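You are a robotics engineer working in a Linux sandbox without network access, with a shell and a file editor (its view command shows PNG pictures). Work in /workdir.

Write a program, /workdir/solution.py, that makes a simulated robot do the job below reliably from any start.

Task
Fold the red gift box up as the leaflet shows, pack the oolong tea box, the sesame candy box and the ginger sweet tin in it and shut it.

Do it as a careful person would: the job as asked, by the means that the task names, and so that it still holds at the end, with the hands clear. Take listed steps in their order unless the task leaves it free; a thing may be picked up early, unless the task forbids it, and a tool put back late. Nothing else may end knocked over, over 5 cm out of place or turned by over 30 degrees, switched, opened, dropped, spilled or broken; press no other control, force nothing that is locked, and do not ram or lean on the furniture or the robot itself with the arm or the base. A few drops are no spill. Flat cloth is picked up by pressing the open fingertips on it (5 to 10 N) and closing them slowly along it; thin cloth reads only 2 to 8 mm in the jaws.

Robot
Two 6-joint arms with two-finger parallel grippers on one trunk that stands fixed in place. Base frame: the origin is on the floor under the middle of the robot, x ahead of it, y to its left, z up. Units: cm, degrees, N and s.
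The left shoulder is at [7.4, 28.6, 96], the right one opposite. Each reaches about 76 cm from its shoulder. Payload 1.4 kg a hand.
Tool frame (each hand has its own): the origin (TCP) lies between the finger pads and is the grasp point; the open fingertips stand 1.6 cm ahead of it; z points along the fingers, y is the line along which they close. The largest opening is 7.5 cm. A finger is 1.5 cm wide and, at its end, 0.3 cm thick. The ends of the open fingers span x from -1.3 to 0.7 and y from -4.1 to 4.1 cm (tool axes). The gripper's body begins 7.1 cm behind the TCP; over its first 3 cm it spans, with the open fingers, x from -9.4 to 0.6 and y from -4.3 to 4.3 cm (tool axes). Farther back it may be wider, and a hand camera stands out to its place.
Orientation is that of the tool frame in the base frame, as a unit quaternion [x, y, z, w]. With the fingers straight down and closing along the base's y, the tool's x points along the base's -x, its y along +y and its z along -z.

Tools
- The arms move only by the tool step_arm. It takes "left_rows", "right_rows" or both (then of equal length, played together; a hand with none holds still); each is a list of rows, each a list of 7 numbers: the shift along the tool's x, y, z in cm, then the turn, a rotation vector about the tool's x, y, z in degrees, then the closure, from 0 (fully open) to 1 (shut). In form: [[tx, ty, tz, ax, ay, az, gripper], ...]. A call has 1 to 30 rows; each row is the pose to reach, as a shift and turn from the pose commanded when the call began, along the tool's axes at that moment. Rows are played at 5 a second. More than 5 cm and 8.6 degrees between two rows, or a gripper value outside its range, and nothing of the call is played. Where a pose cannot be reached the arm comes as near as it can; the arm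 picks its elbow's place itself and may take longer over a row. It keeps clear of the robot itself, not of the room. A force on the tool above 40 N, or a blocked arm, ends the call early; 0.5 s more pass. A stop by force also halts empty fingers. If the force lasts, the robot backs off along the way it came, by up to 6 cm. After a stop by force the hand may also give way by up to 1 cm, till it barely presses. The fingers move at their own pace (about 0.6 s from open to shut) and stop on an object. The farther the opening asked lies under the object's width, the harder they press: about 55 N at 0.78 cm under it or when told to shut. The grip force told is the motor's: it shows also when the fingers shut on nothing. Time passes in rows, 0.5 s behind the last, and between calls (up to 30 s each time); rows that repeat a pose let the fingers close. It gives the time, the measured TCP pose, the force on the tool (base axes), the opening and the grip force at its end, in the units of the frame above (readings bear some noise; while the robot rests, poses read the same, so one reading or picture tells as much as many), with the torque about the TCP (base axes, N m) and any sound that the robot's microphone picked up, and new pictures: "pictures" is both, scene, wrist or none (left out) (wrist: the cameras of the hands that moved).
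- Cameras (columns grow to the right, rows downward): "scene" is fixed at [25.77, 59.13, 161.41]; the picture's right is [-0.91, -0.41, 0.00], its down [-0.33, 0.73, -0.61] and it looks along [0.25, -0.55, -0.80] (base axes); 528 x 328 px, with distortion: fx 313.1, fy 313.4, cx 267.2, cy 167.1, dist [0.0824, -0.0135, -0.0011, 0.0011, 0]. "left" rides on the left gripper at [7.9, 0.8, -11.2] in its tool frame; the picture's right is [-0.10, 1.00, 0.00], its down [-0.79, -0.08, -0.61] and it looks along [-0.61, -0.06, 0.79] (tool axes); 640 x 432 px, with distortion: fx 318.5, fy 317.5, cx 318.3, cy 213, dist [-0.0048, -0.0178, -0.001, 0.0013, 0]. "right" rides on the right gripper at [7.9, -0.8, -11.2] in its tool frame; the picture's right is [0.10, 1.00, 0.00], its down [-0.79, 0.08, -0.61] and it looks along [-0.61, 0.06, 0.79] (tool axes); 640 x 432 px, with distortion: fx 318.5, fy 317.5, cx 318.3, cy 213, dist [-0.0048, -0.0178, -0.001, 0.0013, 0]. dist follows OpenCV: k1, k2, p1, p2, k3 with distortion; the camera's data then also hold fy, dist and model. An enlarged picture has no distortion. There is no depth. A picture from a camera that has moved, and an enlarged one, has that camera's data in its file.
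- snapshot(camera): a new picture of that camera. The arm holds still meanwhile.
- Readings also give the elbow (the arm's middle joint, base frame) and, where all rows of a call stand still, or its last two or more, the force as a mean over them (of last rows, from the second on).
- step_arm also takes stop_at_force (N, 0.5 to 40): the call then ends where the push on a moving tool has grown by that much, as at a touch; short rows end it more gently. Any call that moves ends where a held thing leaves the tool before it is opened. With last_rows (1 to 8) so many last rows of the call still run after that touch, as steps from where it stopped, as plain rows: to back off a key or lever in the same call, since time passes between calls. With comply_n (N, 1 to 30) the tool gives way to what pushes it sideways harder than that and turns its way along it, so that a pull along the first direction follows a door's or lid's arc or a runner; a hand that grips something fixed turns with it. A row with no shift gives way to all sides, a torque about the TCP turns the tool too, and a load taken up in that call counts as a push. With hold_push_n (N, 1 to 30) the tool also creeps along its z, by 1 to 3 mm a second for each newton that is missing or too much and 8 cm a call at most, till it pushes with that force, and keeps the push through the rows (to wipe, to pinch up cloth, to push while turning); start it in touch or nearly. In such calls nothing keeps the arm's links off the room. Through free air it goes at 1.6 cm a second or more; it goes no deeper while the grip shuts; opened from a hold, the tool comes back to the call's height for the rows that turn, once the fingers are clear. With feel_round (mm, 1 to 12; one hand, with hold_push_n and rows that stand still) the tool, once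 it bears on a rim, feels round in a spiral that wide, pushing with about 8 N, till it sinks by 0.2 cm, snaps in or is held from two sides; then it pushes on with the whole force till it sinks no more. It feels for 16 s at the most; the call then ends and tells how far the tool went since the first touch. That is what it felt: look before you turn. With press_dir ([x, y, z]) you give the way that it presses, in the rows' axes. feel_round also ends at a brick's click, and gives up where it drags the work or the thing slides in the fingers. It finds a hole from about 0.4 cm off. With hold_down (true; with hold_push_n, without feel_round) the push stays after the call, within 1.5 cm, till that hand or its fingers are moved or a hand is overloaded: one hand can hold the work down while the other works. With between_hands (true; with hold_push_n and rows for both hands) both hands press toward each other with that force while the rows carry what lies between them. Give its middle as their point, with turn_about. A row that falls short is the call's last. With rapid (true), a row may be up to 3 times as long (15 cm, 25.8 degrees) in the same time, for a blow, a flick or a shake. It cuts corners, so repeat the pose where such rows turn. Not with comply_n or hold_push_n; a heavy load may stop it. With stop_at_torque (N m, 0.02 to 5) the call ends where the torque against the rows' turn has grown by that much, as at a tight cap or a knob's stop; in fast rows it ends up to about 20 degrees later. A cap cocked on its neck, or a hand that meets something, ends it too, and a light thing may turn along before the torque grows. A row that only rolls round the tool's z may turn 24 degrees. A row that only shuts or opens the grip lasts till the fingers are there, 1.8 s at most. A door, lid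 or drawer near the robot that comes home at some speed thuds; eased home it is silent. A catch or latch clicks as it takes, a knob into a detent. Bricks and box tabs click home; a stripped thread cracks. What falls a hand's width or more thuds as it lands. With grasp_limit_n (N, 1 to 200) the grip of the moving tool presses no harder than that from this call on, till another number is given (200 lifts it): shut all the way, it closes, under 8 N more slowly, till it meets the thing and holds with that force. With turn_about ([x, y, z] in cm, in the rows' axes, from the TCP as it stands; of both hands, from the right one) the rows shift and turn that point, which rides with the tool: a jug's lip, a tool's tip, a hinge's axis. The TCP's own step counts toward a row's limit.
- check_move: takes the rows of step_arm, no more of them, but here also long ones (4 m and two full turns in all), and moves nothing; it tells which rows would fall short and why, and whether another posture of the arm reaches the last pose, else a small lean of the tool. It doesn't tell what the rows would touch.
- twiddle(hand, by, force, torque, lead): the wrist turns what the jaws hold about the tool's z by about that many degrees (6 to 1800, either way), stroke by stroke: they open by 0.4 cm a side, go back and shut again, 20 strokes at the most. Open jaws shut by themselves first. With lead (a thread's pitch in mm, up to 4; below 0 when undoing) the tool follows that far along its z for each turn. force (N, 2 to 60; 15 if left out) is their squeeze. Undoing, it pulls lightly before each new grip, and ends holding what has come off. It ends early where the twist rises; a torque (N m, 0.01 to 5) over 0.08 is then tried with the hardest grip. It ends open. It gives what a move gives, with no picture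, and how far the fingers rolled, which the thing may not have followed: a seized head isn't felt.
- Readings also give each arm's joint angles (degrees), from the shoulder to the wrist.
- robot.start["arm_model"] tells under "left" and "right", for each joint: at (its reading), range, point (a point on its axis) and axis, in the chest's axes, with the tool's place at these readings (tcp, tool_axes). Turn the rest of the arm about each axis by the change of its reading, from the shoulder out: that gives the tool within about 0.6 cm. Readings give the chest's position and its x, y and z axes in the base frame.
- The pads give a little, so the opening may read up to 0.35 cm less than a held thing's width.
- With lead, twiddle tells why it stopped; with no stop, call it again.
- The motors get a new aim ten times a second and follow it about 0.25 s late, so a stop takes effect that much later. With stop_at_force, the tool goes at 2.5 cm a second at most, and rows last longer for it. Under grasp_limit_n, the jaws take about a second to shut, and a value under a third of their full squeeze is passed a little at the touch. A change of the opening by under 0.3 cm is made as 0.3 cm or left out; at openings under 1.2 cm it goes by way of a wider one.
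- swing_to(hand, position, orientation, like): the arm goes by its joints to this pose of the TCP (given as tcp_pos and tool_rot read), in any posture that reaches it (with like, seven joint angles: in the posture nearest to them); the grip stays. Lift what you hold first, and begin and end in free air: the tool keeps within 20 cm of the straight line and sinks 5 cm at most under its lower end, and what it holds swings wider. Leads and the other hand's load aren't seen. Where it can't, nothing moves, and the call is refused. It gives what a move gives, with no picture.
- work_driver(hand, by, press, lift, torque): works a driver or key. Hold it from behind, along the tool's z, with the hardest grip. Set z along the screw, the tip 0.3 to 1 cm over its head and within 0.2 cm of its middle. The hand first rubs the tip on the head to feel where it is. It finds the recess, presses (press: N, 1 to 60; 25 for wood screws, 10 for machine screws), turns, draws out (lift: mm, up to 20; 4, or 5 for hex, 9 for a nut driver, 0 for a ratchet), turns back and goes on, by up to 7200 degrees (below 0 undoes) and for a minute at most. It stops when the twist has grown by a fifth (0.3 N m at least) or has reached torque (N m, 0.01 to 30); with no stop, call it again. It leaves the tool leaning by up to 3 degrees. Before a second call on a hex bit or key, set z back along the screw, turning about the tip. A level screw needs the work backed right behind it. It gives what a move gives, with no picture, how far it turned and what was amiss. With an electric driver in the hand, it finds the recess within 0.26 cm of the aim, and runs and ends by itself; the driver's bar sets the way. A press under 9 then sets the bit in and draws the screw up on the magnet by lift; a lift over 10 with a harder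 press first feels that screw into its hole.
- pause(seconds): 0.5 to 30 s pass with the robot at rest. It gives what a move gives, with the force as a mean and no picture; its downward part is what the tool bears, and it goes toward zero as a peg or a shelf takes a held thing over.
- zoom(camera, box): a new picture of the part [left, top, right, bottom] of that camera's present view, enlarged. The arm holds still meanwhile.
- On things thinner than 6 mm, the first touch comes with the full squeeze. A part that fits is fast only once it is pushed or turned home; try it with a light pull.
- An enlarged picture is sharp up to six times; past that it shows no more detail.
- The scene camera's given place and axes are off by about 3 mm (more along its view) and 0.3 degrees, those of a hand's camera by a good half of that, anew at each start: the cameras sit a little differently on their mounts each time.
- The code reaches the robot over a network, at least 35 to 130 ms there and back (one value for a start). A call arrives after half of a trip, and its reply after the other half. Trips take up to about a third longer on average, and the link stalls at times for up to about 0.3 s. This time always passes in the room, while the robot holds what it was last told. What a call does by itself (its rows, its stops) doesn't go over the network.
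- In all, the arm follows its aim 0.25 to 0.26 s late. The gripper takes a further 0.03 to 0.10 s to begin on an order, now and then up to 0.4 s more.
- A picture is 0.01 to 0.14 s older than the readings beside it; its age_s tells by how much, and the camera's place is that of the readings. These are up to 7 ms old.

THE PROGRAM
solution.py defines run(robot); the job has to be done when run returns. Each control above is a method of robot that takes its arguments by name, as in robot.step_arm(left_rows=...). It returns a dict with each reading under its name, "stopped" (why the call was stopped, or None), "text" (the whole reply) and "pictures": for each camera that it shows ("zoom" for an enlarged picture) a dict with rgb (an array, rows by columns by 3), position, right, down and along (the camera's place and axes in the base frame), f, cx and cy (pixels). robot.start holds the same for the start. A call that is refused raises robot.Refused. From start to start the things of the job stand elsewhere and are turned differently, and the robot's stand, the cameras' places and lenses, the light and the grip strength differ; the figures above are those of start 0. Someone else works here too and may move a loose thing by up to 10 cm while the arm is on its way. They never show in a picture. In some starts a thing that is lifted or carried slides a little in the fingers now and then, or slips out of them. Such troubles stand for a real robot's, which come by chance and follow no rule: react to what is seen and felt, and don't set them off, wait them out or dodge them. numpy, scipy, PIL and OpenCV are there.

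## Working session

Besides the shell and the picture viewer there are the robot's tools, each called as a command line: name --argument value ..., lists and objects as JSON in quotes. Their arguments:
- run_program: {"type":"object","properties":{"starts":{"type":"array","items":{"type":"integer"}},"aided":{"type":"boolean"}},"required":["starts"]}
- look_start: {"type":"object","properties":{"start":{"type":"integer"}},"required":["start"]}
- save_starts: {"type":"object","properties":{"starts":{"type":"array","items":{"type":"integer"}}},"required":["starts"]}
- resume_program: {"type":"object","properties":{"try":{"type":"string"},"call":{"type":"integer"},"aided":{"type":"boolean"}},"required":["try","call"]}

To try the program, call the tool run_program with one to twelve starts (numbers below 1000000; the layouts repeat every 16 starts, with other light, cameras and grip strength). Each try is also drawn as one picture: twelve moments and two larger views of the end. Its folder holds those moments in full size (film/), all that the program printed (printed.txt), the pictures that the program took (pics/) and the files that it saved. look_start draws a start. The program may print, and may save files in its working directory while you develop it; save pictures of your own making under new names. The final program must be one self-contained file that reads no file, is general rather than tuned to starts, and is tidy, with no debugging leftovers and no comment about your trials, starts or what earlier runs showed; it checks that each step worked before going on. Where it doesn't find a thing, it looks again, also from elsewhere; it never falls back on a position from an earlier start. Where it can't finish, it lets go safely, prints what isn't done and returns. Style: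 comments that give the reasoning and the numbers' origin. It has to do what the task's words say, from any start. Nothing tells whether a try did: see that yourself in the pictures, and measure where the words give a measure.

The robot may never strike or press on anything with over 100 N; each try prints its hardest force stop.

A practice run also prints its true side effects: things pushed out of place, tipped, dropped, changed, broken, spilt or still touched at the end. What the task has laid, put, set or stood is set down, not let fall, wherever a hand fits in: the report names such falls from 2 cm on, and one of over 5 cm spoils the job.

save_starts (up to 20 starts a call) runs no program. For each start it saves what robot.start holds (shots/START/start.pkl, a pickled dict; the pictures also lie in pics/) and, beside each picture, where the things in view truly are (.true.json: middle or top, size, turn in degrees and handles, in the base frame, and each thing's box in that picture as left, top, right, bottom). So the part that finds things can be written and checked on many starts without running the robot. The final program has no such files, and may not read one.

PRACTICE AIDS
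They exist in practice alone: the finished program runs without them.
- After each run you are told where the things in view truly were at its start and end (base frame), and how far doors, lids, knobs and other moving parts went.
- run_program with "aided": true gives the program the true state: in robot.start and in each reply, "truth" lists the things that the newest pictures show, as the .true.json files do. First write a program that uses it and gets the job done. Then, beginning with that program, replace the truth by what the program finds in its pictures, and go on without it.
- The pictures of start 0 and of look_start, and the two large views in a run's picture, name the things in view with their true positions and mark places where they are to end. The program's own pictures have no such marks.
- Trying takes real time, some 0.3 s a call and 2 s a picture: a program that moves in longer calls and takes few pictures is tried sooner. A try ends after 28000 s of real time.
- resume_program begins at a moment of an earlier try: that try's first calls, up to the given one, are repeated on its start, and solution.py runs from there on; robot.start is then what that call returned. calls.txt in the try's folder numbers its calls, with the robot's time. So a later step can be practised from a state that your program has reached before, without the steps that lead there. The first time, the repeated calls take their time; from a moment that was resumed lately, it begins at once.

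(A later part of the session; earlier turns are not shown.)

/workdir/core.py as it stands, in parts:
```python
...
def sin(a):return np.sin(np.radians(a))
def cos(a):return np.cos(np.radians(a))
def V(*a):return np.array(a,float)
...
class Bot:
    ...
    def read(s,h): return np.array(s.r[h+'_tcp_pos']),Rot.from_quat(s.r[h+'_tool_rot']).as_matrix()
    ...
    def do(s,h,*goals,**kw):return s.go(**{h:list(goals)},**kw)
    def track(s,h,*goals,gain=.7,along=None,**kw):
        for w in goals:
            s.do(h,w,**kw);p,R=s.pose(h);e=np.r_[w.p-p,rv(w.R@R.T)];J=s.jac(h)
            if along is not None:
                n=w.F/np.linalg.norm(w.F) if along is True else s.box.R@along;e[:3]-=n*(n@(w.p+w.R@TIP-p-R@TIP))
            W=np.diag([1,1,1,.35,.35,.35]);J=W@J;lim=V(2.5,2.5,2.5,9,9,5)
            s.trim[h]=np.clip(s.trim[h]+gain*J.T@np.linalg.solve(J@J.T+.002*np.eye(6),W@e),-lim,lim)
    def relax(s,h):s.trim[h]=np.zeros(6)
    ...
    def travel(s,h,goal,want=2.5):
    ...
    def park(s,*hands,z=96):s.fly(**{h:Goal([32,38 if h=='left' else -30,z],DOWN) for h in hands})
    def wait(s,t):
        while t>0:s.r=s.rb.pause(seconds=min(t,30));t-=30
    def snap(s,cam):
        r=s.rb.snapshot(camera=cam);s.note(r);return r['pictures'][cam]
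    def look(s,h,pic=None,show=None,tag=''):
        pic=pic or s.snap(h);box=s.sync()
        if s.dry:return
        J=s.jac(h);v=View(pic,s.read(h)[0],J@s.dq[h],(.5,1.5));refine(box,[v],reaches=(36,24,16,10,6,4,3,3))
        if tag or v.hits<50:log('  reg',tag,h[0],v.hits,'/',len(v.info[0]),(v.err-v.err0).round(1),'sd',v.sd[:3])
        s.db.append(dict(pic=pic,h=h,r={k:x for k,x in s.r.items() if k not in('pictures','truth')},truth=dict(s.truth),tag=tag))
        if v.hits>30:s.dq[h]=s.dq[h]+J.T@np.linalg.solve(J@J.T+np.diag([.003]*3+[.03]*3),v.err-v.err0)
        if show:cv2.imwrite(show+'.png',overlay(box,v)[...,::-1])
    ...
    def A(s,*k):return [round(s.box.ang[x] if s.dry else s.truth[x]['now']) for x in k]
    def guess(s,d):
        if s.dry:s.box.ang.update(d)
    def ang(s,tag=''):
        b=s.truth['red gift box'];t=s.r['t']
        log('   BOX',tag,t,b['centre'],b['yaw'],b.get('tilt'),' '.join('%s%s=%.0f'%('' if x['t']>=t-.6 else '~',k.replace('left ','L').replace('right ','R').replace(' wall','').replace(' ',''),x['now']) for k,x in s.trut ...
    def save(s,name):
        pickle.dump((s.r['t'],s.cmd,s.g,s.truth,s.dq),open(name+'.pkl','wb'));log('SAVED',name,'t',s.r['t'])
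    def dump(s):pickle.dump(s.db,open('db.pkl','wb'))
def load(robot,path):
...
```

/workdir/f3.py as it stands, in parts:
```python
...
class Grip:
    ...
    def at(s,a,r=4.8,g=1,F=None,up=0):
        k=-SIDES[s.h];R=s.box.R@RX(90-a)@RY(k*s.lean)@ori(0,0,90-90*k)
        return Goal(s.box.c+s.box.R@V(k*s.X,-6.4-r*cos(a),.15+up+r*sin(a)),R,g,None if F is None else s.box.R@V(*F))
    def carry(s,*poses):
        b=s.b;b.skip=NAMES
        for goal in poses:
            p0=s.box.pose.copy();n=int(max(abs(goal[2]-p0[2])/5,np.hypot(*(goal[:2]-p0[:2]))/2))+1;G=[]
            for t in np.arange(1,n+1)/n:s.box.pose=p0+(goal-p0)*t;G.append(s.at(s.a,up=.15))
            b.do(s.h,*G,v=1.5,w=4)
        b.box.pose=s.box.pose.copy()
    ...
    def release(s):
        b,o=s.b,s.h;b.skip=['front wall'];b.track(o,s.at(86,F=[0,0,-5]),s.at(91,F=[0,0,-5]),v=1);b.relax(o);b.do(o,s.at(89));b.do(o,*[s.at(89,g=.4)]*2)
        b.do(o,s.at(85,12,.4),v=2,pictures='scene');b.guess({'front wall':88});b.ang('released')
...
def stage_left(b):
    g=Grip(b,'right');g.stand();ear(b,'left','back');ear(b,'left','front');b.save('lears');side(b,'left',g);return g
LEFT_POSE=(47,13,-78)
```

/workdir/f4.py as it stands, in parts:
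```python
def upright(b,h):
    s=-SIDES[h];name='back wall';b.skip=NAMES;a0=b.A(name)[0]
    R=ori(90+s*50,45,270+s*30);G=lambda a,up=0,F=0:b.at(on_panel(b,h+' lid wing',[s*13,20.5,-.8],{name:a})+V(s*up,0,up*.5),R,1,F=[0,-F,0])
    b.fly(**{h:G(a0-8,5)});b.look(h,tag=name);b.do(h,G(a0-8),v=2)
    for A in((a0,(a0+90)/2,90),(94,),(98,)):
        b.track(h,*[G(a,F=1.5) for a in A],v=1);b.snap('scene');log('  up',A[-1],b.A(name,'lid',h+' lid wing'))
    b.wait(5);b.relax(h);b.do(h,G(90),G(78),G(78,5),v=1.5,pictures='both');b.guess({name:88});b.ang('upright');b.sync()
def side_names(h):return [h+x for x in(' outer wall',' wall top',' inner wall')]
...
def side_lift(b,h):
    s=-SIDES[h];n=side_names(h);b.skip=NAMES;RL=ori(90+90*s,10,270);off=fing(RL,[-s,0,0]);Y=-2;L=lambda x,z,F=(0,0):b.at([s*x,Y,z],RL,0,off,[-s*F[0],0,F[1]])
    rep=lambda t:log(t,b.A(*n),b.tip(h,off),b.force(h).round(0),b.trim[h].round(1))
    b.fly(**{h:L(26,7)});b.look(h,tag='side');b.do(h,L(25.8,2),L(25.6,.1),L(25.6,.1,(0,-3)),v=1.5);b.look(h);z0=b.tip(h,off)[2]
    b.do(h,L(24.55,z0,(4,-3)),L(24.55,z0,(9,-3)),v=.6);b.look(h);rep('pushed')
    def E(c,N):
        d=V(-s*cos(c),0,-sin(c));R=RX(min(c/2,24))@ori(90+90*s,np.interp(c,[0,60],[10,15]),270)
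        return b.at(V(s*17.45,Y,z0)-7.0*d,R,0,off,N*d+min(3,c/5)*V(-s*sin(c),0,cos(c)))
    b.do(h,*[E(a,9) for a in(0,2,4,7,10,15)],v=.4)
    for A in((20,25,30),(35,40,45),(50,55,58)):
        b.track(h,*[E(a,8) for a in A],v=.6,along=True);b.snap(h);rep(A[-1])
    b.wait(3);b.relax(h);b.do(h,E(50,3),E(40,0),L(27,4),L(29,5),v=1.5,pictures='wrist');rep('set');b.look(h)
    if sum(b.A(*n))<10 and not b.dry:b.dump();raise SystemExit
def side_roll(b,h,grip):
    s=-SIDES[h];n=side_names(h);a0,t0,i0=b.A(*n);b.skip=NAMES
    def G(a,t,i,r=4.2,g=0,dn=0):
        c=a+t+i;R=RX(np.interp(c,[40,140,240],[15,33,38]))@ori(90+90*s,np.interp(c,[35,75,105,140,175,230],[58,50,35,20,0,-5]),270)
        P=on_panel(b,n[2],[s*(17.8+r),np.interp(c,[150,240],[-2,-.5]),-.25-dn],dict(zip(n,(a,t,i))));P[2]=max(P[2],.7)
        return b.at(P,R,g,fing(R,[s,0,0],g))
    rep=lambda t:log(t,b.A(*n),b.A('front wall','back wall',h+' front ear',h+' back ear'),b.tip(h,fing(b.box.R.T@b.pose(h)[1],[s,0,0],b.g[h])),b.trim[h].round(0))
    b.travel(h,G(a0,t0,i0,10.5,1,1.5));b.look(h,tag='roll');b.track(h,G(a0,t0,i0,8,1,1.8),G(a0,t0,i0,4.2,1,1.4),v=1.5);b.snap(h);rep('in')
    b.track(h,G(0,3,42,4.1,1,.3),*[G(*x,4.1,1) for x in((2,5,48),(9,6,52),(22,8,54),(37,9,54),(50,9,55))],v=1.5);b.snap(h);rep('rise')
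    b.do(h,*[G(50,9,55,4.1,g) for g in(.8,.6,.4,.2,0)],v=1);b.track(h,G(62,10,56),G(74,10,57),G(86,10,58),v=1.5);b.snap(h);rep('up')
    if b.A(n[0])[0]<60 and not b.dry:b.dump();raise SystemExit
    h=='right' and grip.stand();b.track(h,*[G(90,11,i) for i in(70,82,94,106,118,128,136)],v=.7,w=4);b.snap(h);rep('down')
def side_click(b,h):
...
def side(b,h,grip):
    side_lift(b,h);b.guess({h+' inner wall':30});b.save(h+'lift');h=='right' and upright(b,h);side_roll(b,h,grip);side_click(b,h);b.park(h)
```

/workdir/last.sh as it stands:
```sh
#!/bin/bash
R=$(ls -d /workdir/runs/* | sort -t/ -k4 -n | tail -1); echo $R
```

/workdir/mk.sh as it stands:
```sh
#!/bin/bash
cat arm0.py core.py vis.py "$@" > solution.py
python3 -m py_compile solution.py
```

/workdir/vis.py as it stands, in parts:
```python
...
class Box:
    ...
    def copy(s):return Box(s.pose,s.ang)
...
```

```bash
cd /workdir; cat vis.py; cat lg.sh; cat pl.py; cat fake.py
```

```text
# ---------------------------------------------------------------- the box
def both(P): return P+[(-x,y) for x,y in P[::-1] if x]
HALF=.15
PANELS={'floor':(None,None,None,both([(10.33,-6.4),(10.33,6.4)]),[]),
 'front wall':('floor',(0,-6.4),(-1,0,0),both([(10.1,-13.2),(10.1,-6.4)]),[[(1,-13.2),(10.1,-13.2)],[(-10.1,-13.2),(-1,-13.2)],[(-1,-13.2),(-.85,-12.65),(-.5,-12.3),(0,-12.17),(.5,-12.3),(.85,-12.65),(1,-13.2)]]),
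 'back wall':('floor',(0,6.4),(1,0,0),both([(10.1,6.4),(10.1,13.25)]),[]),
 'lid':('back wall',(0,13.25),(1,0,0),both([(9.3,13.25),(9.3,25.72)]),[]),
 'tuck flap':('lid',(0,25.72),(1,0,0),both([(8.85,25.72),(8.85,29.6),(8.67,30.52),(8.15,31.3),(7.37,31.82),(6.45,32.0)]),None)}
for s,n in((1,'right '),(-1,'left ')):
    m=lambda P:[(s*x,y) for x,y in P][::s];ax=(0,-s,0)
    ear=[(10,6.75),(15.7,6.75),(16.05,7.1),(16.05,11.42),(13.6,12.78),(10,13.03)]
    PANELS[n+'back ear']=('back wall',(s*10,0),ax,m(ear),None)
    PANELS[n+'front ear']=('front wall',(s*10,0),ax,m([(x,-y) for x,y in ear[::-1]]),None)
    PANELS[n+'outer wall']=('floor',(s*10.33,0),ax,m([(10.33,-6.55),(17.13,-6.55),(17.13,6.55),(10.33,6.55)]),[m([(10.33,-6.55),(17.13,-6.55)]),m([(17.13,6.55),(10.33,6.55)])])
    PANELS[n+'wall top']=(n+'outer wall',(s*17.13,0),ax,m([(17.13,-6.15),(17.8,-6.15),(17.8,6.15),(17.13,6.15)]),[])
    PANELS[n+'inner wall']=(n+'wall top',(s*17.8,0),ax,m([(17.8,-6.15),(24.55,-5.85),(24.55,5.85),(17.8,6.15)]),[m([(17.8,-6.15),(24.55,-5.85),(24.55,-4.7)]),m([(24.55,-2),(24.55,2)]),m([(24.55,4.7),(24.55,5.85),(17.8,6.15)])])
    PANELS[n+'lid wing']=('lid',(s*9.18,0),ax,m([(9.18,13.4),(10.7,13.8),(12.2,14.8),(13.8,16.7),(15.15,18.8),(15.15,23),(9.18,25.15)]),None)
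SLOTS=[[(x-.25,y-1.32),(x-.25,y+1.32),(x+.25,y+1.32),(x+.25,y-1.32)] for x in(-9.67,9.67) for y in(-3.33,3.33)]
NAMES=list(PANELS);HINGES=NAMES[1:]
def frames(ang):
    F={'floor':(np.eye(3),np.array([0,0,HALF]))}
    for k in HINGES:
        par,pt,ax=PANELS[k][:3];R0,t0=F[par];R=rot(ax,ang.get(k,0));p=np.array([*pt,0.]);F[k]=(R0@R,t0+R0@(p-R@p))
    return F
def outline_samples(step=.45):
    """points on the panels' borders: panel, place and outward normal in the flat blank, cut edge or crease"""
    out=[]
    for i,(k,(par,pt,ax,poly,cuts)) in enumerate(PANELS.items()):
        if cuts is None:
            j=next(j for j in range(len(poly)) if all(abs(np.cross([*np.subtract(poly[j-d],pt),0],ax)[2])<.01 for d in(0,1)))
            cuts=[poly[j:]+poly[:j]]
        cut=[(a,b) for c in cuts for a,b in zip(c,c[1:])]
        folds=[(a,b) for a,b in zip(poly,poly[1:]+poly[:1]) if (a,b) not in cut and np.hypot(*np.subtract(a,b))>3 and not(a[1]==b[1]<-13 or abs(a[0]+b[0])>49)]
        slots=[(a,b) for c in SLOTS for a,b in zip(c,c[1:]+c[:1])] if k=='floor' else []
        for segs,is_cut in((cut,1),(folds,0),(slots,2)):
            for a,b in segs:
                d=np.subtract(b,a);L=np.hypot(*d);n=max(1,int(L/step/(1 if is_cut else 2)))
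                out+=[(i,*(a+d*(t+.5)/n),d[1]/L,-d[0]/L,is_cut) for t in range(n)]
    return np.array(out)
SAMPLES=outline_samples();S_PANEL=SAMPLES[:,0].astype(int);S_CUT=SAMPLES[:,5]>0
def carried(k):return [k]+[x for c in HINGES if PANELS[c][0]==k for x in carried(c)]
MOVES={k:np.isin(S_PANEL,[NAMES.index(c) for c in carried(k)]) for k in HINGES}
POLY={k:np.array(v[3]) for k,v in PANELS.items()}
def ray_hits(F,eye,P):
    """for rays from eye through the points P: the ray parameter at which each panel is met, else inf"""
    out=np.full((len(NAMES),len(P)),np.inf)
    for i,k in enumerate(NAMES):
        R,t=F[k];e=(eye-t)@R;d=(P-eye)@R;s=-e[2]/np.where(np.abs(d[:,2])<1e-9,1e-9,d[:,2]);q=e[:2]+s[:,None]*d[:,:2]
        V=POLY[k];E=np.roll(V,-1,0)-V;N=np.c_[-E[:,1],E[:,0]]
        out[i]=np.where((q@N.T>=(V*N).sum(1)).all(1)&(s>0),s,np.inf)
    return out
def project(c,P):
    d=P-c['position'];z=np.maximum(d@c['along'],.5);x=d@c['right']/z;y=d@c['down']/z
    if c.get('dist') is not None:
        k1,k2,p1,p2,k3=c['dist'];r2=np.minimum(x*x+y*y,2.5);k=1+r2*(k1+r2*(k2+r2*k3))
        x,y=x*k+2*p1*x*y+p2*(r2+2*x*x),y*k+p1*(r2+2*y*y)+2*p2*x*y
    return np.stack([c['f']*x+c['cx'],(c.get('fy') or c['f'])*y+c['cy']],-1)
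def sample(img,u):
    return cv2.remap(img,np.float32(u[...,0]),np.float32(u[...,1]),cv2.INTER_LINEAR,borderValue=0)
class View:
    """A picture, its colour classes and the error of its camera's place (shift, turn about the pivot)."""
    def __init__(s,pic,pivot=None,err=None,sigma=(1.,3.),grey=None):
        s.pic=pic;s.pivot=np.array(pic['position'] if pivot is None else pivot,float)
        s.err=np.zeros(6) if err is None else np.array(err,float);s.err0=s.err.copy();s.sigma=np.repeat(sigma,3)
        f=cv2.GaussianBlur(pic['rgb'].astype(np.float32),(0,0),.6)+4
        if grey is None:grey=np.median(f[395:425,230:400].reshape(-1,3),0)
        s.grey=grey;f*=np.float32(np.mean(grey)/np.array(grey));r,g,b=cv2.split(f)
        s.a=np.log(r/g);s.b=np.log(g/b);s.r=r
        s.red=((s.a>.62)&(s.b<.2+.3*(s.a-.62)+.15)).astype(np.float32)
        s.pale=((s.a<.5)&(s.b>.16)&(g>38)).astype(np.float32)
        s.level=g-.42*r
    def cam(s):
        R=Rot.from_rotvec(np.radians(s.err[3:])).as_matrix();c=dict(s.pic)
        for k in('right','down','along'):c[k]=R@np.array(c[k])
        c['position']=s.pivot+s.err[:3]+R@(np.array(c['position'])-s.pivot);return c
class Box:
    def __init__(s,pose,ang=None):s.pose=np.array(pose,float);s.ang={k:0. for k in HINGES};s.ang.update(ang or {});s.z=74.
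    def copy(s):return Box(s.pose,s.ang)
    @property
    def R(s):return rot([0,0,1],s.pose[2])
    @property
    def c(s):return np.array([*s.pose[:2],s.z])
    def frames(s):
        R,c=s.R,s.c;return {k:(R@A,c+R@t) for k,(A,t) in frames(s.ang).items()}
def border(F,cam):
    """world points and outward normals of the border samples, on the face that the camera sees"""
    A=np.array([F[k][0] for k in NAMES])[S_PANEL];t=np.array([F[k][1] for k in NAMES])[S_PANEL]
    M=t+np.einsum('nij,nj->ni',A[:,:,:2],SAMPLES[:,1:3]);N=np.einsum('nij,nj->ni',A[:,:,:2],SAMPLES[:,3:5])
    up=A[:,:,2]*np.sign(((cam['position']-M)*A[:,:,2]).sum(1))[:,None]
    away=((cam['position']-M)*N).sum(1)<0
    return M+HALF*up,N,up
def visible(F,cam,shape):
    P,N,up=border(F,cam);eye=cam['position'];ray=eye-P;dist=np.linalg.norm(ray,axis=1);ray/=dist[:,None]
    u=project(cam,P);t=project(cam,P+.05*np.cross(up,N))-u;t/=np.linalg.norm(t,axis=1)[:,None]+1e-9
    n=np.c_[t[:,1],-t[:,0]];n*=np.sign(((project(cam,P+.05*N)-u)*n).sum(1))[:,None]
    ok=((P-eye)@cam['along']>4)&(u>4).all(1)&(u<np.array(shape[1::-1])-5).all(1)&((ray*up).sum(1)>.13)
    i=np.flatnonzero(ok);px=dist[i]/cam['f'];n3=n[i,:1]*cam['right']+n[i,1:]*cam['down']
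    inner=ray_hits(F,eye,P[i]-2.5*px[:,None]*n3);inner[S_PANEL[i],np.arange(len(i))]=np.inf
    side=2*HALF*np.abs((up[i]*n3).sum(1))*((ray[i]*N[i]).sum(1)>0)
    outer=ray_hits(F,eye,P[i]+(side+.1+2*px)[:,None]*n3).min(0)
    free=np.isinf(outer)|(SAMPLES[i,5]==2)&(outer>1)
    ok[i]=(inner.min(0)>1)&(free|S_CUT[i]&(side>1.5*px)&(outer>1))
    return np.flatnonzero(ok),P,u,n
def find_edges(v,u,n,reach):
    """along each normal, the nearest place where red card gives way to wood or to the pale cut edge"""
    s=np.arange(-reach-3,reach+3.01,.5);U=u[:,None]+n[:,None]*s[None,:,None]
    L,red,pale=(sample(x,U) for x in(v.level,v.red,v.pale))
    D=(L[:,7:-5]-L[:,5:-7])*((red[:,:-12]>.5)&(np.maximum(np.maximum(pale[:,12:],pale[:,10:-2]),pale[:,8:-4])>.5))
    s=s[6:-6];k=(np.minimum(D,25)*.9+D*.1).__mul__(1-.5*np.abs(s)/reach).argmax(1);j=np.arange(len(k))
    near=np.abs(s[None]-s[k][:,None])<=1.01;w=np.maximum(D,0)**2*near
    return (w*s).sum(1)/(w.sum(1)+1e-9),D[j,k]>5
def refine(box,views,free=(),pose_sigma=None,reaches=(24,16,10,6,4,3,3),ang_sigma=15.):
    """Gauss-Newton fit of camera errors, box pose and free hinges to the edges found"""
    free=list(free);x0=np.r_[box.pose,[box.ang[k] for k in free]];nb=3+len(free)
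    sig=np.r_[pose_sigma or (1e-3,)*3,np.broadcast_to(ang_sigma,len(free)),np.concatenate([v.sigma for v in views])]
    for reach in reaches:
        F=box.frames();J=[];r=[];info=[]
        for m,v in enumerate(views):
            cam=v.cam();i,P,u,n=visible(F,cam,v.red.shape)
            if not len(i):info.append((i,i,i,i));continue
            e,good=find_edges(v,u[i],n[i],reach);info.append((i,u[i],good,e));i=i[good];P=P[i]
            d=P-cam['position'];z=d@cam['along'];n3=n[i,:1]*cam['right']+n[i,1:]*cam['down']
            g=cam['f']/z[:,None]*(n3-((n3*d).sum(1)/z)[:,None]*cam['along']);rad=np.pi/180
            A=np.zeros((len(i),len(sig)));A[:,:2]=g[:,:2];A[:,2]=np.cross(P-box.c,g)[:,2]*rad
            for j,k in enumerate(free):
                par,pt,ax=PANELS[k][:3];R,t=F[par];A[:,3+j]=np.cross(P-t-R@[*pt,0],g)@(R@ax)*MOVES[k][i]*rad
            A[:,nb+6*m:nb+6*m+3]=-g;A[:,nb+6*m+3:nb+6*m+6]=-np.cross(P-v.pivot-v.err[:3],g)*rad
            w=np.where(S_CUT[i],1,.5)/np.hypot(1.5,.15*cam['f']/z);J.append(A*w[:,None]);r.append(e[good]*w)
        if not J:break
        J=np.vstack(J);r=np.concatenate(r)
        dev=np.r_[np.r_[box.pose,[box.ang[k] for k in free]]-x0,np.concatenate([v.err-v.err0 for v in views])];dx=np.zeros(len(sig))
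        for scale in(reach/4,reach/7,reach/10):
            w=1/(1+((r-J@dx)/max(scale,.4))**2);H=J.T@(J*w[:,None])+np.diag(sig**-2.)
            dx=np.linalg.solve(H,J.T@(w*r)-dev/sig**2)
        box.pose+=dx[:3]
        for j,k in enumerate(free):box.ang[k]+=dx[3+j]
        for m,v in enumerate(views):v.err+=dx[nb+6*m:nb+6*m+6];v.info=info[m]
    sd=np.sqrt(np.diag(np.linalg.inv(H))) if len(J) else sig
    for m,v in enumerate(views):v.sd=sd[nb+6*m:nb+6*m+6];v.info=info[m];v.hits=int((info[m][2]&(np.abs(info[m][3])<1.5)).sum()) if len(info[m][0]) else 0
    return dict(zip(free,sd[3:nb]))
def overlay(box,v):
    im=v.pic['rgb'].copy();i,u,good,e=v.info
    for q,g,x in zip(u,good,e):cv2.circle(im,tuple(np.round(q).astype(int)),1,(0,255,255) if g and abs(x)<1.5 else (0,0,255),-1)
    return im
#!/bin/bash
# log of the last run, with the call numbers of the saved moments
R=${1:-$(/workdir/last.sh)}; echo $R; cut -c1-${W:-170} $R/log.txt | head -${N:-70}
grep SAVED $R/log.txt | while read a n b t; do awk -v t=$t -v n=$n '$2<=t+.25{k=$1} END{printf "%s=call %s; ",n,k}' $R/calls.txt; done; date +%T
"""planning helpers on top of core/vis"""
import sys,os
for f in('arm0','core','vis'):exec(open('/workdir/%s.py'%f).read().replace("STATES=open('states.pkl','wb');LOG=open('log.txt','w')","LOG=sys.stdout"))
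st=pickle.load(open('/workdir/shots/4/start.pkl','rb'));ARM={h:Arm(st,h) for h in SIDES}
_pg=panel_gap
def panel_gap(box,S,skip=()):return _pg(box.frames(),S,skip)
def hand(box,h,tip,R,g,off=TIP):
    Rw=box.R@R;p=box.c+box.R@np.array(tip,float)-Rw@off;a=ARM[h];q,e=a.solve(p,Rw)
    m=np.minimum(q-a.rng[:,0],a.rng[:,1]-q);S=a.spheres(q,g)
    return dict(q=q,lim=m.min() if e<.05 else -e,S=S,body=bodygap(S),table=np.delete(S[:,2]-S[:,3],[0,1,2,3,10,11,12,13]).min()-74)
def show(H,tag='',box=None,skip=(),other=None):print(tag,'lim %.0f body %.1f table %.1f'%(H['lim'],H['body'],H['table']),H['q'].round(0),'%.1f %s'%panel_gap(box,H['S'],skip) if box else '','arms %.1f'%gap(H['S'],other['S']) if other else '')
def holder(boxes,h,tip,others,g=1,azs=range(0,360,20),tilts=(10,20,30,40,50),xazs=range(0,360,30),n=3,skip=()):
    out=[]
    for az in azs:
      for t in tilts:
        for xa in xazs:
            H=hand(boxes[0],h,tip,ori(az,t,xa),g)
            if H['lim']<3:continue
            ga=min([gap(H['S'],o['S']) for o in others]+[9]);pg=min(panel_gap(b,H['S'],skip) for b in boxes)
            out.append((min(ga-1,pg[0]+1,H['table']+1,H['body']+1,H['lim']/3),az,t,xa,ga,pg,H['table'],H['body'],H['q']))
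    out.sort(key=lambda x:-x[0])
    for o in out[:n]:print('%.1f ori(%d,%d,%d) gap %.1f'%o[:5],'panel %.1f %s'%o[5],'table %.1f body %.1f'%o[6:8],o[8].round(0))
_q=ARM['left'].at;_p,_R=ARM['left'].fk(_q)
def hand_only(box,h,tip,R,g,off=TIP):
    S=ARM[h].spheres(ARM[h].at,g)[:37];p0,R0=ARM[h].fk(ARM[h].at);return (S[:,:3]-p0)@R0,S[:,3]
def dp(h,steps,cands,g=1,cap=2.2,maxturn=32,others=(),tipskip=(0,1,2,3,10,11,12,13),offf=None):
    """steps: (box, tip, touched panels); best smooth sequence of ori(az,tilt,xaz)"""
    L,rad=hand_only(None,h,None,None,g);Rs=[ori(*c) for c in cands];M=[];body=np.delete(np.arange(37),tipskip)
    for box,tip,touch in steps:
        m=[]
        for c,R in zip(cands,Rs):
            off=TIP if offf is None else offf(R);S=np.c_[((L-off)@R.T+tip)@box.R.T+box.c,rad];v=np.delete(S[:,2]-S[:,3],[0,1,2,3,10,11,12,13]).min()-74
            if v>.8:v=min(v,panel_gap(box,S,touch)[0])
            if v>.3:v=min(v,panel_gap(box,S[body])[0]+.5,2*panel_gap(box,S[[1,2,3,11,12,13]])[0]+2.2)
            if v>.3:
                H=hand(box,h,tip,R,g,off);v=min([v,H['lim']/4,H['body']+1,panel_gap(box,H['S'][37:])[0]]+[gap(H['S'],o['S'])-1 for o in others])
            m.append(min(v,cap))
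        M.append(np.array(m))
    Q=np.array([Rot.from_matrix(R).as_quat() for R in Rs]);D=2*np.degrees(np.arccos(np.clip(np.abs(Q@Q.T),0,1)))
    C=np.exp(-2*M[0]);back=[]
    for m in M[1:]:
        T=C[:,None]+np.where(D>maxturn,99,1e-5*D**2);back.append(T.argmin(0));C=T.min(0)+np.exp(-2*m)
    i=[C.argmin()]
    for k in back[::-1]:i.append(k[i[-1]])
    print(h,' '.join('%s %.1f'%(cands[j],m[j]) for j,m in zip(i[::-1],M)))
def ff(H,h,F,g):
    a=ARM[h];p,R,P,A=a.fk(H['q'],True);q=H['q']+np.degrees(np.cross(A,p+R@TIP-P)@F/100/KP);return dict(H,q=q,S=a.spheres(q,g))
"""kinematics-only dry run of solution.py: python3 fake.py START"""
import json,runpy
from pl import *
class Refused(Exception):pass
class Fake:
    Refused=Refused
    def __init__(s,n):
        s.start=pickle.load(open(f'/workdir/shots/{n}/start.pkl','rb'));T=s.T={}
        for c in('scene','left','right'):
            for t in json.load(open(f'/workdir/shots/{n}/pics/000_{c}.true.json'))['things']:T[t['name']]=t
        for k in HINGES:T.setdefault('red gift box '+k,{'name':'red gift box '+k,'now':0})
        s.start['truth']=list(T.values());s.r=dict(s.start);s.cmd={};s.q={};s.g={};s.n=0;s.told=set()
        if os.environ.get('FROM'):
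            t,cmd,g,tr,err=pickle.load(open('/workdir/runs/'+os.environ['FROM']+'.pkl','rb'));s.T={v['name']:v for v in tr.values()};s.start['truth']=list(s.T.values())
            for h in ARM:s.start.update({h+'_tcp_pos':list(cmd[h][0]),h+'_tool_rot':list(Rot.from_matrix(cmd[h][1]).as_quat()),h+'_joint angles':list(np.insert(ARM[h].solve(*cmd[h])[0],2,0))})
            s.r=dict(s.start);s.start=dict(s.start);del s.start['arm_model']
        for h in ARM:s.cmd[h]=(np.array(s.r[h+'_tcp_pos']),Rot.from_quat(s.r[h+'_tool_rot']).as_matrix());s.q[h]=np.array(s.r[h+'_joint angles'])[Arm.J];s.g[h]=0
    def place(s,p):s.T['red gift box'].update(centre=[p[0],p[1],74.1],yaw=p[2])
    def step_arm(s,left_rows=None,right_rows=None,**kw):
        rows={h:x for h,x in(('left',left_rows),('right',right_rows)) if x};c0=dict(s.cmd);w=[99,99,(9,'')];el=lim=99;s.n+=1
        for i in range(len(list(rows.values())[0])):
            for h in rows:
                r=np.array(rows[h][i]);p,R=c0[h];new=(p+R@r[:3],R@vr(r[3:6]))
                if np.linalg.norm(new[0]-s.cmd[h][0])>5 or np.linalg.norm(rv(new[1].T@s.cmd[h][1]))>8.6:print('ROW TOO LONG',s.n)
                s.cmd[h]=new;s.g[h]=r[6];s.q[h]=ARM[h].ik(*new,s.q[h])[0]
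            el=min([el]+[s.q[h][2] for h in rows]);lim=min([lim]+[np.minimum(s.q[h]-ARM[h].rng[:,0],ARM[h].rng[:,1]-s.q[h]).min() for h in rows])
            S={h:ARM[h].spheres(s.q[h],s.g[h]) for h in ARM}
            w=[min(w[0],gap(S['left'],S['right'])),min([w[1]]+[bodygap(S[h]) for h in rows]),min([w[2]]+[panel_gap(s.bot.box,S[h][np.r_[4:10,14:len(S[h])]],getattr(s.bot,'skip',())) for h in rows if s.bot.last[h].F is None]+[(9,'')])]
        if el<14 or lim<4 or w[0]<1 or w[1]<.3 or w[2][0]<-.3:
            f=sys._getframe(1)
            while f.f_code.co_name in('go','do','fly','park','track','travel','fly2'):f=f.f_back
            if f.f_lineno not in s.told:print('call',s.n,list(rows),'elbow %.0f lim %.0f arms %.1f body %.1f'%(el,lim,*w[:2]),'%.1f %s'%w[2],open('/workdir/solution.py').readlines()[f.f_lineno-1].strip()[:70]);s.told.add(f.f_lineno)
        s.r=dict(s.r,t=s.r['t']+1,text='',stopped=None)
        for h in ARM:s.r.update({h+'_tcp_pos':list(s.cmd[h][0]),h+'_tool_rot':list(Rot.from_matrix(s.cmd[h][1]).as_quat()),h+'_joint angles':list(np.insert(s.q[h],2,0)),h+'_width':7.5*(1-s.g[h])})
        return s.r
    def pause(s,seconds):return s.r
    def snapshot(s,camera):return {'pictures':s.start['pictures'],'truth':s.start['truth']}
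    def zoom(s,camera,box):return {'pictures':{'zoom':s.start['pictures'][camera]},'truth':s.start['truth']}
os.makedirs('/tmp/fk',exist_ok=True);os.chdir('/tmp/fk')
runpy.run_path('/workdir/solution.py')['run'](Fake(int(sys.argv[1])))
print(''.join(l[:130].rstrip()+'\n' for l in open('log.txt') if 'UNREACH' in l)[:700],'dry run ok')
```

```bash
cd /workdir; W=170 N=200 ./lg.sh | grep -v "  reg" | tail -42; echo; W=170 N=200 ./lg.sh runs/059_start15 | grep -v "  reg" | tail -42
```

```text
/workdir/runs/063_start15
resume 291.8 291.8
grip t 306.6 l tip [-5.56 -6.77  3.92] F [0. 1. 2.] w 0.24
   BOX held 318.3 [44.3, 22.4, 74.2] -87.0 0 Lbackear=-20 Lfrontear=-20 back=88 front=80 lid=11 ~Rbackear=-20 tuckflap=3 Rfrontear=-20
  ear 16 [17, 89] [14.38  5.69  3.29] [-1. -1.  0. -2.  1.  0.]
  ear 60 [35, 94] [13.21  4.35  3.64] [ 1. -1.  1.  0. -0.  0.]
  ear 104 [107, 86] [9.72 2.64 4.08] [-0. -0.  0.  1.  1. -0.]
  ear 148 [144, 78] [6.72 3.96 4.4 ] [ 0.  0.  0.  1. -0. -0.]
  ear 155 [147, 76] [6.56 4.3  4.13] [ 0.  0.  0.  1. -1. -0.]
  ear 159 [151, 76] [6.19 4.53 4.25] [ 0.  0.  0.  1. -1. -1.]
right back ear [91, 76]
  ear 16 [22, 80] [14.61 -6.35  4.7 ] [ 0.  0.  0.  1. -1.  0.]
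  ear 60 [65, 80] [12.71 -3.83  4.97] [-0.  1. -1.  2.  1. -0.]
  ear 104 [103, 80] [ 9.8  -2.97  4.73] [-1.  1. -0.  1.  1.  0.]
  ear 148 [146, 80] [ 6.58 -4.38  4.39] [-0. -1.  0. -1.  1. -0.]
  ear 153 [149, 80] [ 6.44 -4.54  4.4 ] [-0. -1.  0. -1.  1. -0.]
right front ear [90, 80]
   BOX held 421.7 [44.4, 22.5, 74.2] -87.0 0 ~Lbackear=-20 Lfrontear=-20 back=76 front=84 ~lid=11 Rbackear=91 ~tuckflap=3 Rfrontear=90
SAVED rears t 421.7
pushed [0, 0, 0] [24.73 -2.09  0.26] [5. 4. 3.] [0. 0. 0. 0. 0. 0.]
30 [0, 14, 14] [23.37 -1.61  3.85] [6. 6. 2.] [ 0.3  0.3  0.3  0.9 -0.5  0.7]
45 [0, 15, 31] [22.23 -1.73  5.46] [6. 4. 5.] [ 0.4 -0.3  1.1  1.3 -1.3  0.9]
58 [0, 12, 48] [20.98 -1.78  6.46] [4. 5. 6.] [ 0.4 -0.6  0.9  2.7 -2.5  1.1]
set [0, 0, 26] [28.84 -2.17  4.4 ] [ 2. -4. -0.] [0. 0. 0. 0. 0. 0.]
SAVED rightlift t 448.3
  up 90 [92, 11, 0]
  up 94 [92, 11, 2]
  up 98 [92, 11, 7]
   BOX upright 464.8 [44.5, 23.1, 74.2] -86.0 0 Lbackear=-19 Lfrontear=-20 back=91 front=84 lid=12 Rbackear=91 ~tuckflap=3 Rfrontear=90 ~Rinner=26
in [0, 0, 26] [84, 91, 90, 91] [22.44 -1.11  1.73] [ 1.  1. -0.  0.  0.  0.]
rise [44, 9, 44] [84, 91, 90, 91] [15.07 -2.    9.34] [ 1. -0. -1. -2. -1.  1.]
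up [36, 13, 58] [84, 88, 90, 90] [11.88  0.01  8.88] [ 2.  1. -2. -9. -9.  4.]
rears=call 241; rightlift=call 263; 18:25:07

   BOX held 313.9 [44.2, 22.6, 74.2] -87.0 0 Lbackear=-13 Lfrontear=-20 back=86 front=81 lid=11 ~Rbackear=-13 tuckflap=3 Rfrontear=-20
  ear 18 [15, 90] [14.44  5.72  3.48] [-1. -1.  0. -1.  0.  0.]
  ear 65 [47, 93] [13.16  3.53  3.67] [ 0. -1.  1. -0. -0. -0.]
  ear 110 [116, 83] [8.83 1.95 4.49] [-0. -1. -0.  1.  1. -0.]
  ear 141 [140, 77] [6.76 3.32 4.4 ] [ 0.  0. -0.  1.  0. -0.]
  ear 145 [144, 77] [6.38 3.63 4.52] [ 0.  0. -0.  1.  0. -0.]
right back ear [86, 77]
  ear 23 [25, 81] [14.48 -5.85  4.69] [-0.  1. -0.  1. -1. -0.]
  ear 65 [68, 81] [12.36 -3.29  4.87] [-0.  1.  0.  1.  1. -0.]
  ear 110 [105, 81] [ 9.43 -2.94  4.74] [-0.  1. -1.  0.  1. -0.]
  ear 141 [137, 81] [ 7.1  -3.89  4.69] [-0.  0. -1. -1.  1. -0.]
  ear 148 [144, 81] [ 6.57 -4.17  4.72] [-0.  0. -1. -1.  1. -0.]
right front ear [87, 81]
   BOX stand 414.3 [44.2, 22.6, 74.2] -87.0 0 ~Lbackear=-13 Lfrontear=-20 back=77 front=90 ~lid=11 Rbackear=86 ~tuckflap=3 Rfrontear=87
SAVED rears t 414.3
  up 90 [92, 11, 1]
  up 94 [92, 11, 5]
  up 98 [92, 11, 10]
   BOX upright 433.3 [44.3, 22.7, 74.2] -86.0 0 Lbackear=-13 Lfrontear=-20 back=87 front=90 lid=13 Rbackear=86 ~tuckflap=3 ~Rfrontear=87
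pushed [0, 0, 0] [24.73 -2.02  0.26] [ 9. -0.  4.] [0. 0. 0. 0. 0. 0.]
30 [0, 13, 14] [23.68 -1.81  3.63] [6. 2. 3.] [ 0.1 -0.6  1.3 -0.6 -0.4  0.3]
45 [0, 15, 30] [22.52 -1.84  5.34] [6. 3. 5.] [ 0.2 -1.   1.7 -0.3 -0.8  0.7]
58 [0, 9, 60] [20.29 -1.83  6.8 ] [ 7. -3.  6.] [-0.   0.2  0.1  2.2 -1.   0.3]
set [0, 1, 34] [28.82 -2.21  4.42] [ 1. -1. -0.] [0. 0. 0. 0. 0. 0.]
SAVED rightlift t 460.3
in [0, 0, 34] [90, 84, 87, 86] [22.27 -1.91  1.29] [ 0.  0. -0. -0.  0.  0.]
rise [48, 9, 58] [90, 84, 87, 86] [13.44 -2.01 10.29] [ 1. -0. -1. -0. -0.  1.]
up [83, 11, 66] [90, 84, 89, 88] [ 6.7  -2.   10.25] [ 0.  1. -1.  0.  1.  0.]
down [90, 12, 139] [90, 85, 90, 90] [ 7.35 -0.38  3.72] [-1.  0.  1.  3.  1. -1.]
  STOP  stopped in row 2 (right hand): the held thing left the tool; the commanded pose is now the measured one
shut [90, 31, 131] [88, 86] [9.41 2.99 3.79] [-1.  1.  1.] 2.11
shut [90, 32, 131] [88, 86] [9.41 2.99 3.79] [-2.  1. -0.] 2.11
shut [90, 32, 131] [88, 86] [9.42 2.99 3.79] [-1.  1.  0.] 2.11
shut [90, 32, 131] [88, 86] [9.42 2.98 3.79] [-1.  1.  1.] 2.09
F 15 [90, 47, 125] [88, 86] [9.78 2.45 2.97] [ 0. -2. 19.] 1.42
F 24 [90, 59, 121] [88, 86] [10.31  1.99  1.85] [-2. -1. 25.] 0.84
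F 30 [90, 60, 120] [88, 86] [10.31  1.85  1.65] [ 0. -2. 32.] 0.84
  STOP  stopped in row 11 (right hand): the arm was blocked; the commanded pose is now the measured one
F 34 [90, 61, 119] [89, 86] [9.94 2.6  3.37] [ 6. -5.  5.] 0.86
  STOP  stopped in row 30 (right hand): the force on the tool passed its limit at 41 N (the readings are from after the stop); the commanded pose is now the measured one
   BOX  522.1 [44.6, 22.5, 74.3] -88.0 1 ~Lbackear=-13 Lfrontear=-20 back=86 front=90 ~lid=13 Router=90 Rbackear=90 ~tuckflap=3 Rfrontear=90 Rwalltop=65 Rinner=114
rears=call 235; rightlift=call 270; 18:25:07
```

```bash
cd /workdir
python3 - <<'E'
s=open('f4.py').read()
s=s.replace("""*[G(*x,4.1,1) for x in((2,5,48),(9,6,52),(22,8,54),(37,9,54),(50,9,55))],v=1.5);b.snap(h);rep('rise')
    b.do(h,*[G(50,9,55,4.1,g) for g in(.8,.6,.4,.2,0)],v=1);b.track(h,G(62,10,56),G(74,10,57),G(86,10,58),v=1.5);b.snap(h);rep('up')""",
"""*[G(*x,4.1,1) for x in((2,5,52),(5,7,64),(9,9,76),(15,10,86))],v=1.5);b.snap(h);rep('fold')
    b.track(h,*[G(*x,4.1,1) for x in((26,10,90),(38,10,91),(50,10,92))],v=1.5);b.snap(h);rep('rise')
    b.do(h,*[G(50,10,92,4.1,g) for g in(.8,.6,.4,.2,0)],v=1);b.track(h,G(62,10,92),G(74,10,92),G(86,10,94),v=1.5);b.snap(h);rep('up')""")
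s=s.replace("for i in(70,82,94,106,118,128,136)","for i in(104,116,128,136)")
s=s.replace("((a0,(a0+90)/2,90),(94,),(98,))","((a0,(a0+88)/2,88),(91,))").replace("b.wait(5);b.relax(h);b.do(h,G(90),G(78)","b.relax(h);b.do(h,G(86),G(78)")
open('f4.py','w').write(s)
E
cat > e20.py <<'E'
def run(robot):
    b=load(robot,'063_start15/rightlift');h='right'
    g=Grip.__new__(Grip);g.b=b;g.h='left';g.X,g.lean=6.5,34;g.a=84;g.box=b.box.copy();g.box.pose=V(44,22,-88)
    upright(b,h);side_roll(b,h,g);b.save('down');side_click(b,h);b.park(h);b.save('rside');b.dump()
E
./mk.sh f1.py f2.py f3.py f4.py e20.py; FROM=063_start15/rightlift python3 fake.py 15
```

```text
 dry run ok
```

resume_program --try "063_start15" --call 263 --aided true

```text
start 15: the program ran to its end; ended at 527 s after 64 calls; force stops 0; side effects: gift box front is still touched; picture: runs/064_start15/film.png
truly, at the start (base frame, cm): red gift box middle [48.7, 10.7, 74.1], turned 4.0 degrees; oolong tea box middle [50.7, -26.3, 75.5], turned 30.0 degrees; red gift box inside top [48.7, 11.1, 74.3], turned 4.0 degrees; sesame candy box middle [46.9, -19.7, 75.3], turned 30.0 degrees; ginger sweet tin middle [43.0, -12.9, 75.3], turned 30.0 degrees; red gift box left wall top middle [31.3, 9.5, 74.1], turned to 0.0 degrees (shut 90.0, open 0.0); red gift box left outer wall middle [35.0, 9.7, 74.1], turned to 0.0 degrees (shut 90.0, open 0.0); red gift box left inner wall middle [27.6, 9.2, 74.1], turned to 0.0 degrees (shut 90.0, open 0.0); red gift box left back ear middle [35.2, 19.4, 74.1], turned to 0.0 degrees (shut 90.0, open 0.0); red gift box left front ear middle [36.6, 0.1, 74.1], turned to -0.0 degrees (shut 90.0, open 0.0); red gift box left lid wing middle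 [35.6, 29.3, 74.1], turned to 0.0 degrees (shut 90.0, open 0.0); red gift box back wall middle [48.0, 20.5, 74.1], turned to -0.0 degrees (shut 90.0, open 0.0); red gift box front wall middle [49.4, 1.0, 74.1], turned to 0.0 degrees (shut 90.0, open 0.0); red gift box lid middle [47.3, 30.1, 74.1], turned to 0.0 degrees (shut 90.0, open 0.0); red gift box right outer wall middle [62.4, 11.7, 74.1], turned to 0.0 degrees (shut 90.0, open 0.0); red gift box right back ear middle [60.9, 21.3, 74.1], turned to 0.0 degrees (shut 90.0, open 0.0)
truly, at the end (base frame, cm): red gift box middle [45.1, 22.7, 74.2], turned -86.0 degrees; oolong tea box middle [50.7, -26.2, 75.5], turned 30.0 degrees; red gift box inside top [45.5, 22.7, 74.3], turned -86.0 degrees; sesame candy box middle [46.9, -19.6, 75.3], turned 30.0 degrees; ginger sweet tin middle [43.8, -10.8, 75.3], turned 38.0 degrees; red gift box left front ear middle [36.7, 34.9, 77.4], turned to -19.5 degrees (shut 90.0, open 0.0); red gift box front wall middle [38.6, 22.3, 77.5], turned to 88.2 degrees (shut 90.0, open 0.0); red gift box left outer wall middle [44.1, 36.4, 74.2], turned to 0.5 degrees (shut 90.0, open 0.0); red gift box left wall top middle [43.9, 40.2, 74.3], turned to -0.0 degrees (shut 90.0, open 0.0); red gift box back wall middle [51.6, 23.1, 77.6], turned to 88.2 degrees (shut 90.0, open 0.0); red gift box left lid wing middle [49.8, 34.8, 87.2], turned to 0.0 degrees (shut 90.0, open 0.0); red gift box left back ear middle [51.6, 35.9, 77.4], turned to -19.3 degrees (shut 90.0, open 0.0); red gift box lid middle [50.6, 23.1, 87.1], turned to 11.3 degrees (shut 90.0, open 0.0); red gift box left inner wall middle [43.6, 43.8, 74.3], turned to -0.0 degrees (shut 90.0, open 0.0); red gift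 box right inner wall middle [45.7, 13.1, 77.6], turned to 90.5 degrees (shut 90.0, open 0.0); red gift box right wall top middle [45.8, 12.7, 81.0], turned to 88.9 degrees (shut 90.0, open 0.0)
truly, parts that move: red gift box left wall top turns from 90 (shut) to 0 (open) degrees: 0 at the start, 0 to 0 on the way, -0 at the end; red gift box left outer wall turns from 90 (shut) to 0 (open) degrees: 0 at the start, 0 to 0.8 on the way, 0.5 at the end; red gift box left inner wall turns from 90 (shut) to 0 (open) degrees: 0 at the start, 0 to 0 on the way, -0 at the end; red gift box left back ear turns from 90 (shut) to 0 (open) degrees: 0 at the start, -19.5 to 0 on the way, -19.3 at the end; red gift box left front ear turns from 90 (shut) to 0 (open) degrees: -0 at the start, -19.6 to -0 on the way, -19.5 at the end; red gift box left lid wing turns from 90 (shut) to 0 (open) degrees: 0 at the start, 0 to 0 on the way, 0 at the end; red gift box back wall turns from 90 (shut) to 0 (open) degrees: -0 at the start, -0 to 94.9 on the way, 88.2 at the end; red gift box front wall turns from 90 (shut) to 0 (open) degrees: 0 at the start, 0 to 89.1 on the way, 88.2 at the end
```

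```bash
cd /workdir; W=170 N=200 ./lg.sh | grep -v "  reg"
```

```text
/workdir/runs/064_start15
resume 448.3 448.3
  up 88 [89, 11, 1]
  up 91 [90, 11, 1]
   BOX upright 457.8 [44.4, 23.1, 74.2] -86.0 0 Lbackear=-19 Lfrontear=-20 back=87 front=84 lid=11 Rbackear=91 ~tuckflap=3 Rfrontear=90 ~Rinner=26
in [0, 0, 26] [84, 87, 90, 91] [22.53 -1.3   1.74] [ 1.  1. -0.  0.  0.  0.]
fold [17, 13, 61] [84, 87, 90, 91] [16.93 -2.1   5.82] [ 1. -0. -1. -1. -2.  1.]
rise [64, 11, 82] [84, 87, 90, 91] [10.78 -2.02  9.06] [ 0.  1. -1. -1. -0.  1.]
up [90, 11, 109] [84, 87, 90, 91] [ 6.47 -1.28  7.18] [-0.  2. -1.  1.  1. -0.]
   BOX stand 478.2 [44.5, 23.1, 74.1] -86.0 0 ~Lbackear=-19 Lfrontear=-20 ~back=87 front=89 lid=11 Router=90 Rbackear=91 ~tuckflap=3 Rfrontear=90 Rwalltop=11 Rinner=109
down [90, 13, 140] [89, 87, 90, 90] [ 7.24 -0.58  3.96] [-1.  1.  1.  4.  2. -1.]
SAVED down t 482.6
  STOP  stopped in row 2 (right hand): the held thing left the tool; the commanded pose is now the measured one
shut [90, 44, 127] [89, 87] [9.63 3.14 4.  ] [ 3. -4.  2.] 1.56
shut [90, 50, 124] [89, 87] [9.66 3.07 3.94] [-1. -0.  1.] 1.32
shut [90, 53, 123] [89, 87] [9.72 3.09 3.9 ] [-1. -0.  1.] 1.2
shut [90, 55, 122] [89, 87] [9.71 3.04 3.89] [-1. -1.  2.] 1.08
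F 15 [90, 61, 119] [89, 87] [9.78 2.79 3.39] [ 1. -2. 19.] 0.89
F 22 [90, 67, 113] [88, 87] [9.95 2.5  2.84] [-0. -1. 24.] 0.91
F 27 [90, 78, 102] [88, 87] [10.09  2.35  2.07] [-1. -1. 28.] 0.91
    512.7 ['heard: click, click']
F 27 [90, 90, 90] [87, 88] [9.94 2.48 1.96] [-1. -2. 29.] 1.22
   BOX side 521.5 [45.2, 22.7, 74.2] -86.0 0 ~Lbackear=-19 Lfrontear=-20 back=88 front=88 ~lid=11 Router=90 Rbackear=90 ~tuckflap=3 Rfrontear=90 Rwalltop=89 Rinner=90
SAVED rside t 527.2
down=call 301; rside=call 327; 18:38:01
```

```bash
cd /workdir
python3 - <<'E'
s=open('f4.py').read()
s=s.replace("np.interp(c,[0,60],[10,15]),270)\n        return b.at(V(s*17.45,Y,z0)-7.0*d,R,0,off,N*d+min(3,c/5)*V(-s*sin(c),0,cos(c)))",
"np.interp(c,[0,50,95],[10,15,0]),270)\n        return b.at(V(s*17.45,Y,z0)-np.interp(c,[45,85],[7,6.2])*d,R,0,off,N*d+min(3,c/5)*V(-s*sin(c),0,cos(c)))")
s=s.replace("""((20,25,30),(35,40,45),(50,55,58)):
        b.track(h,*[E(a,8) for a in A],v=.6,along=True)""","""((20,25,30),(35,40,45),(52,59,66),(74,82,90),(98,)):
        b.track(h,*[E(a,np.interp(a,[45,80],[8,2])) for a in A],v=.6,along=True if A[0]<70 else None)""")
s=s.replace("b.wait(3);b.relax(h);b.do(h,E(50,3),E(40,0),L(27,4),L(29,5),v=1.5","b.wait(8);b.relax(h);b.do(h,E(80,0),E(60,0),L(25,6),L(26,9),v=1.5")
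s=s.replace("b.travel(h,G(a0,t0,i0,10.5,1,1.5));b.look(h,tag='roll');b.track(h,G(a0,t0,i0,8,1,1.8),G(a0,t0,i0,4.2,1,1.4),v=1.5);b.snap(h);rep('in')\n    b.track(h,G(0,3,42,4.1,1,.3),*[G(*x,4.1,1) for x in((2,5,52),(5,7,64),(9,9,76),(15,10,86))]",
"b.travel(h,G(a0,t0,i0,8,1,3));b.look(h,tag='roll');b.track(h,G(a0,t0,i0,6,1,2.2),G(a0,t0,i0,4.2,1,1.2),v=1.5);b.snap(h);rep('in')\n    b.track(h,G(a0,t0,i0+3,4.1,1,.3),*[G(*x,4.1,1) for x in((2,5,52),(5,7,64),(9,9,76),(15,10,86)) if x[2]>i0+8]")
s=s.replace("b.guess({h+' inner wall':30})","b.guess({h+' inner wall':45})")
open('f4.py','w').write(s)
E
cat > e21.py <<'E'
def run(robot):
    b=load(robot,'064_start15/rside')
    g=Grip.__new__(Grip);g.b=b;g.h='left';g.X,g.lean=6.5,34;g.a=88;g.box=b.box.copy();g.box.pose=V(44,22,-88)
    g.carry(V(*LEFT_POSE));g.release();b.park('left');b.save('moved')
    g=stage_left(b);b.save('lside');g.release();b.park('right');b.snap('scene');b.ang('end');b.save('boxed');b.dump()
E
./mk.sh f1.py f2.py f3.py f4.py e21.py; FROM=064_start15/rside python3 fake.py 15
```

```text
call 4 ['left'] elbow 99 lim 52 arms 39.1 body 10.3 -0.6 tuck flap/30 b,o=s.b,s.h;b.skip=['front wall'];b.track(o,s.at(86,F=[0,0,-5]),s.at(9
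call 14 ['left'] elbow 68 lim 2 arms 22.2 body 15.1 5.7 left lid wing/6 else:b.fly(**{h:G(e0-18,r=8.5)});b.look(h,tag=name);b.do(h,G(e0-24,r=7
 dry run ok
```

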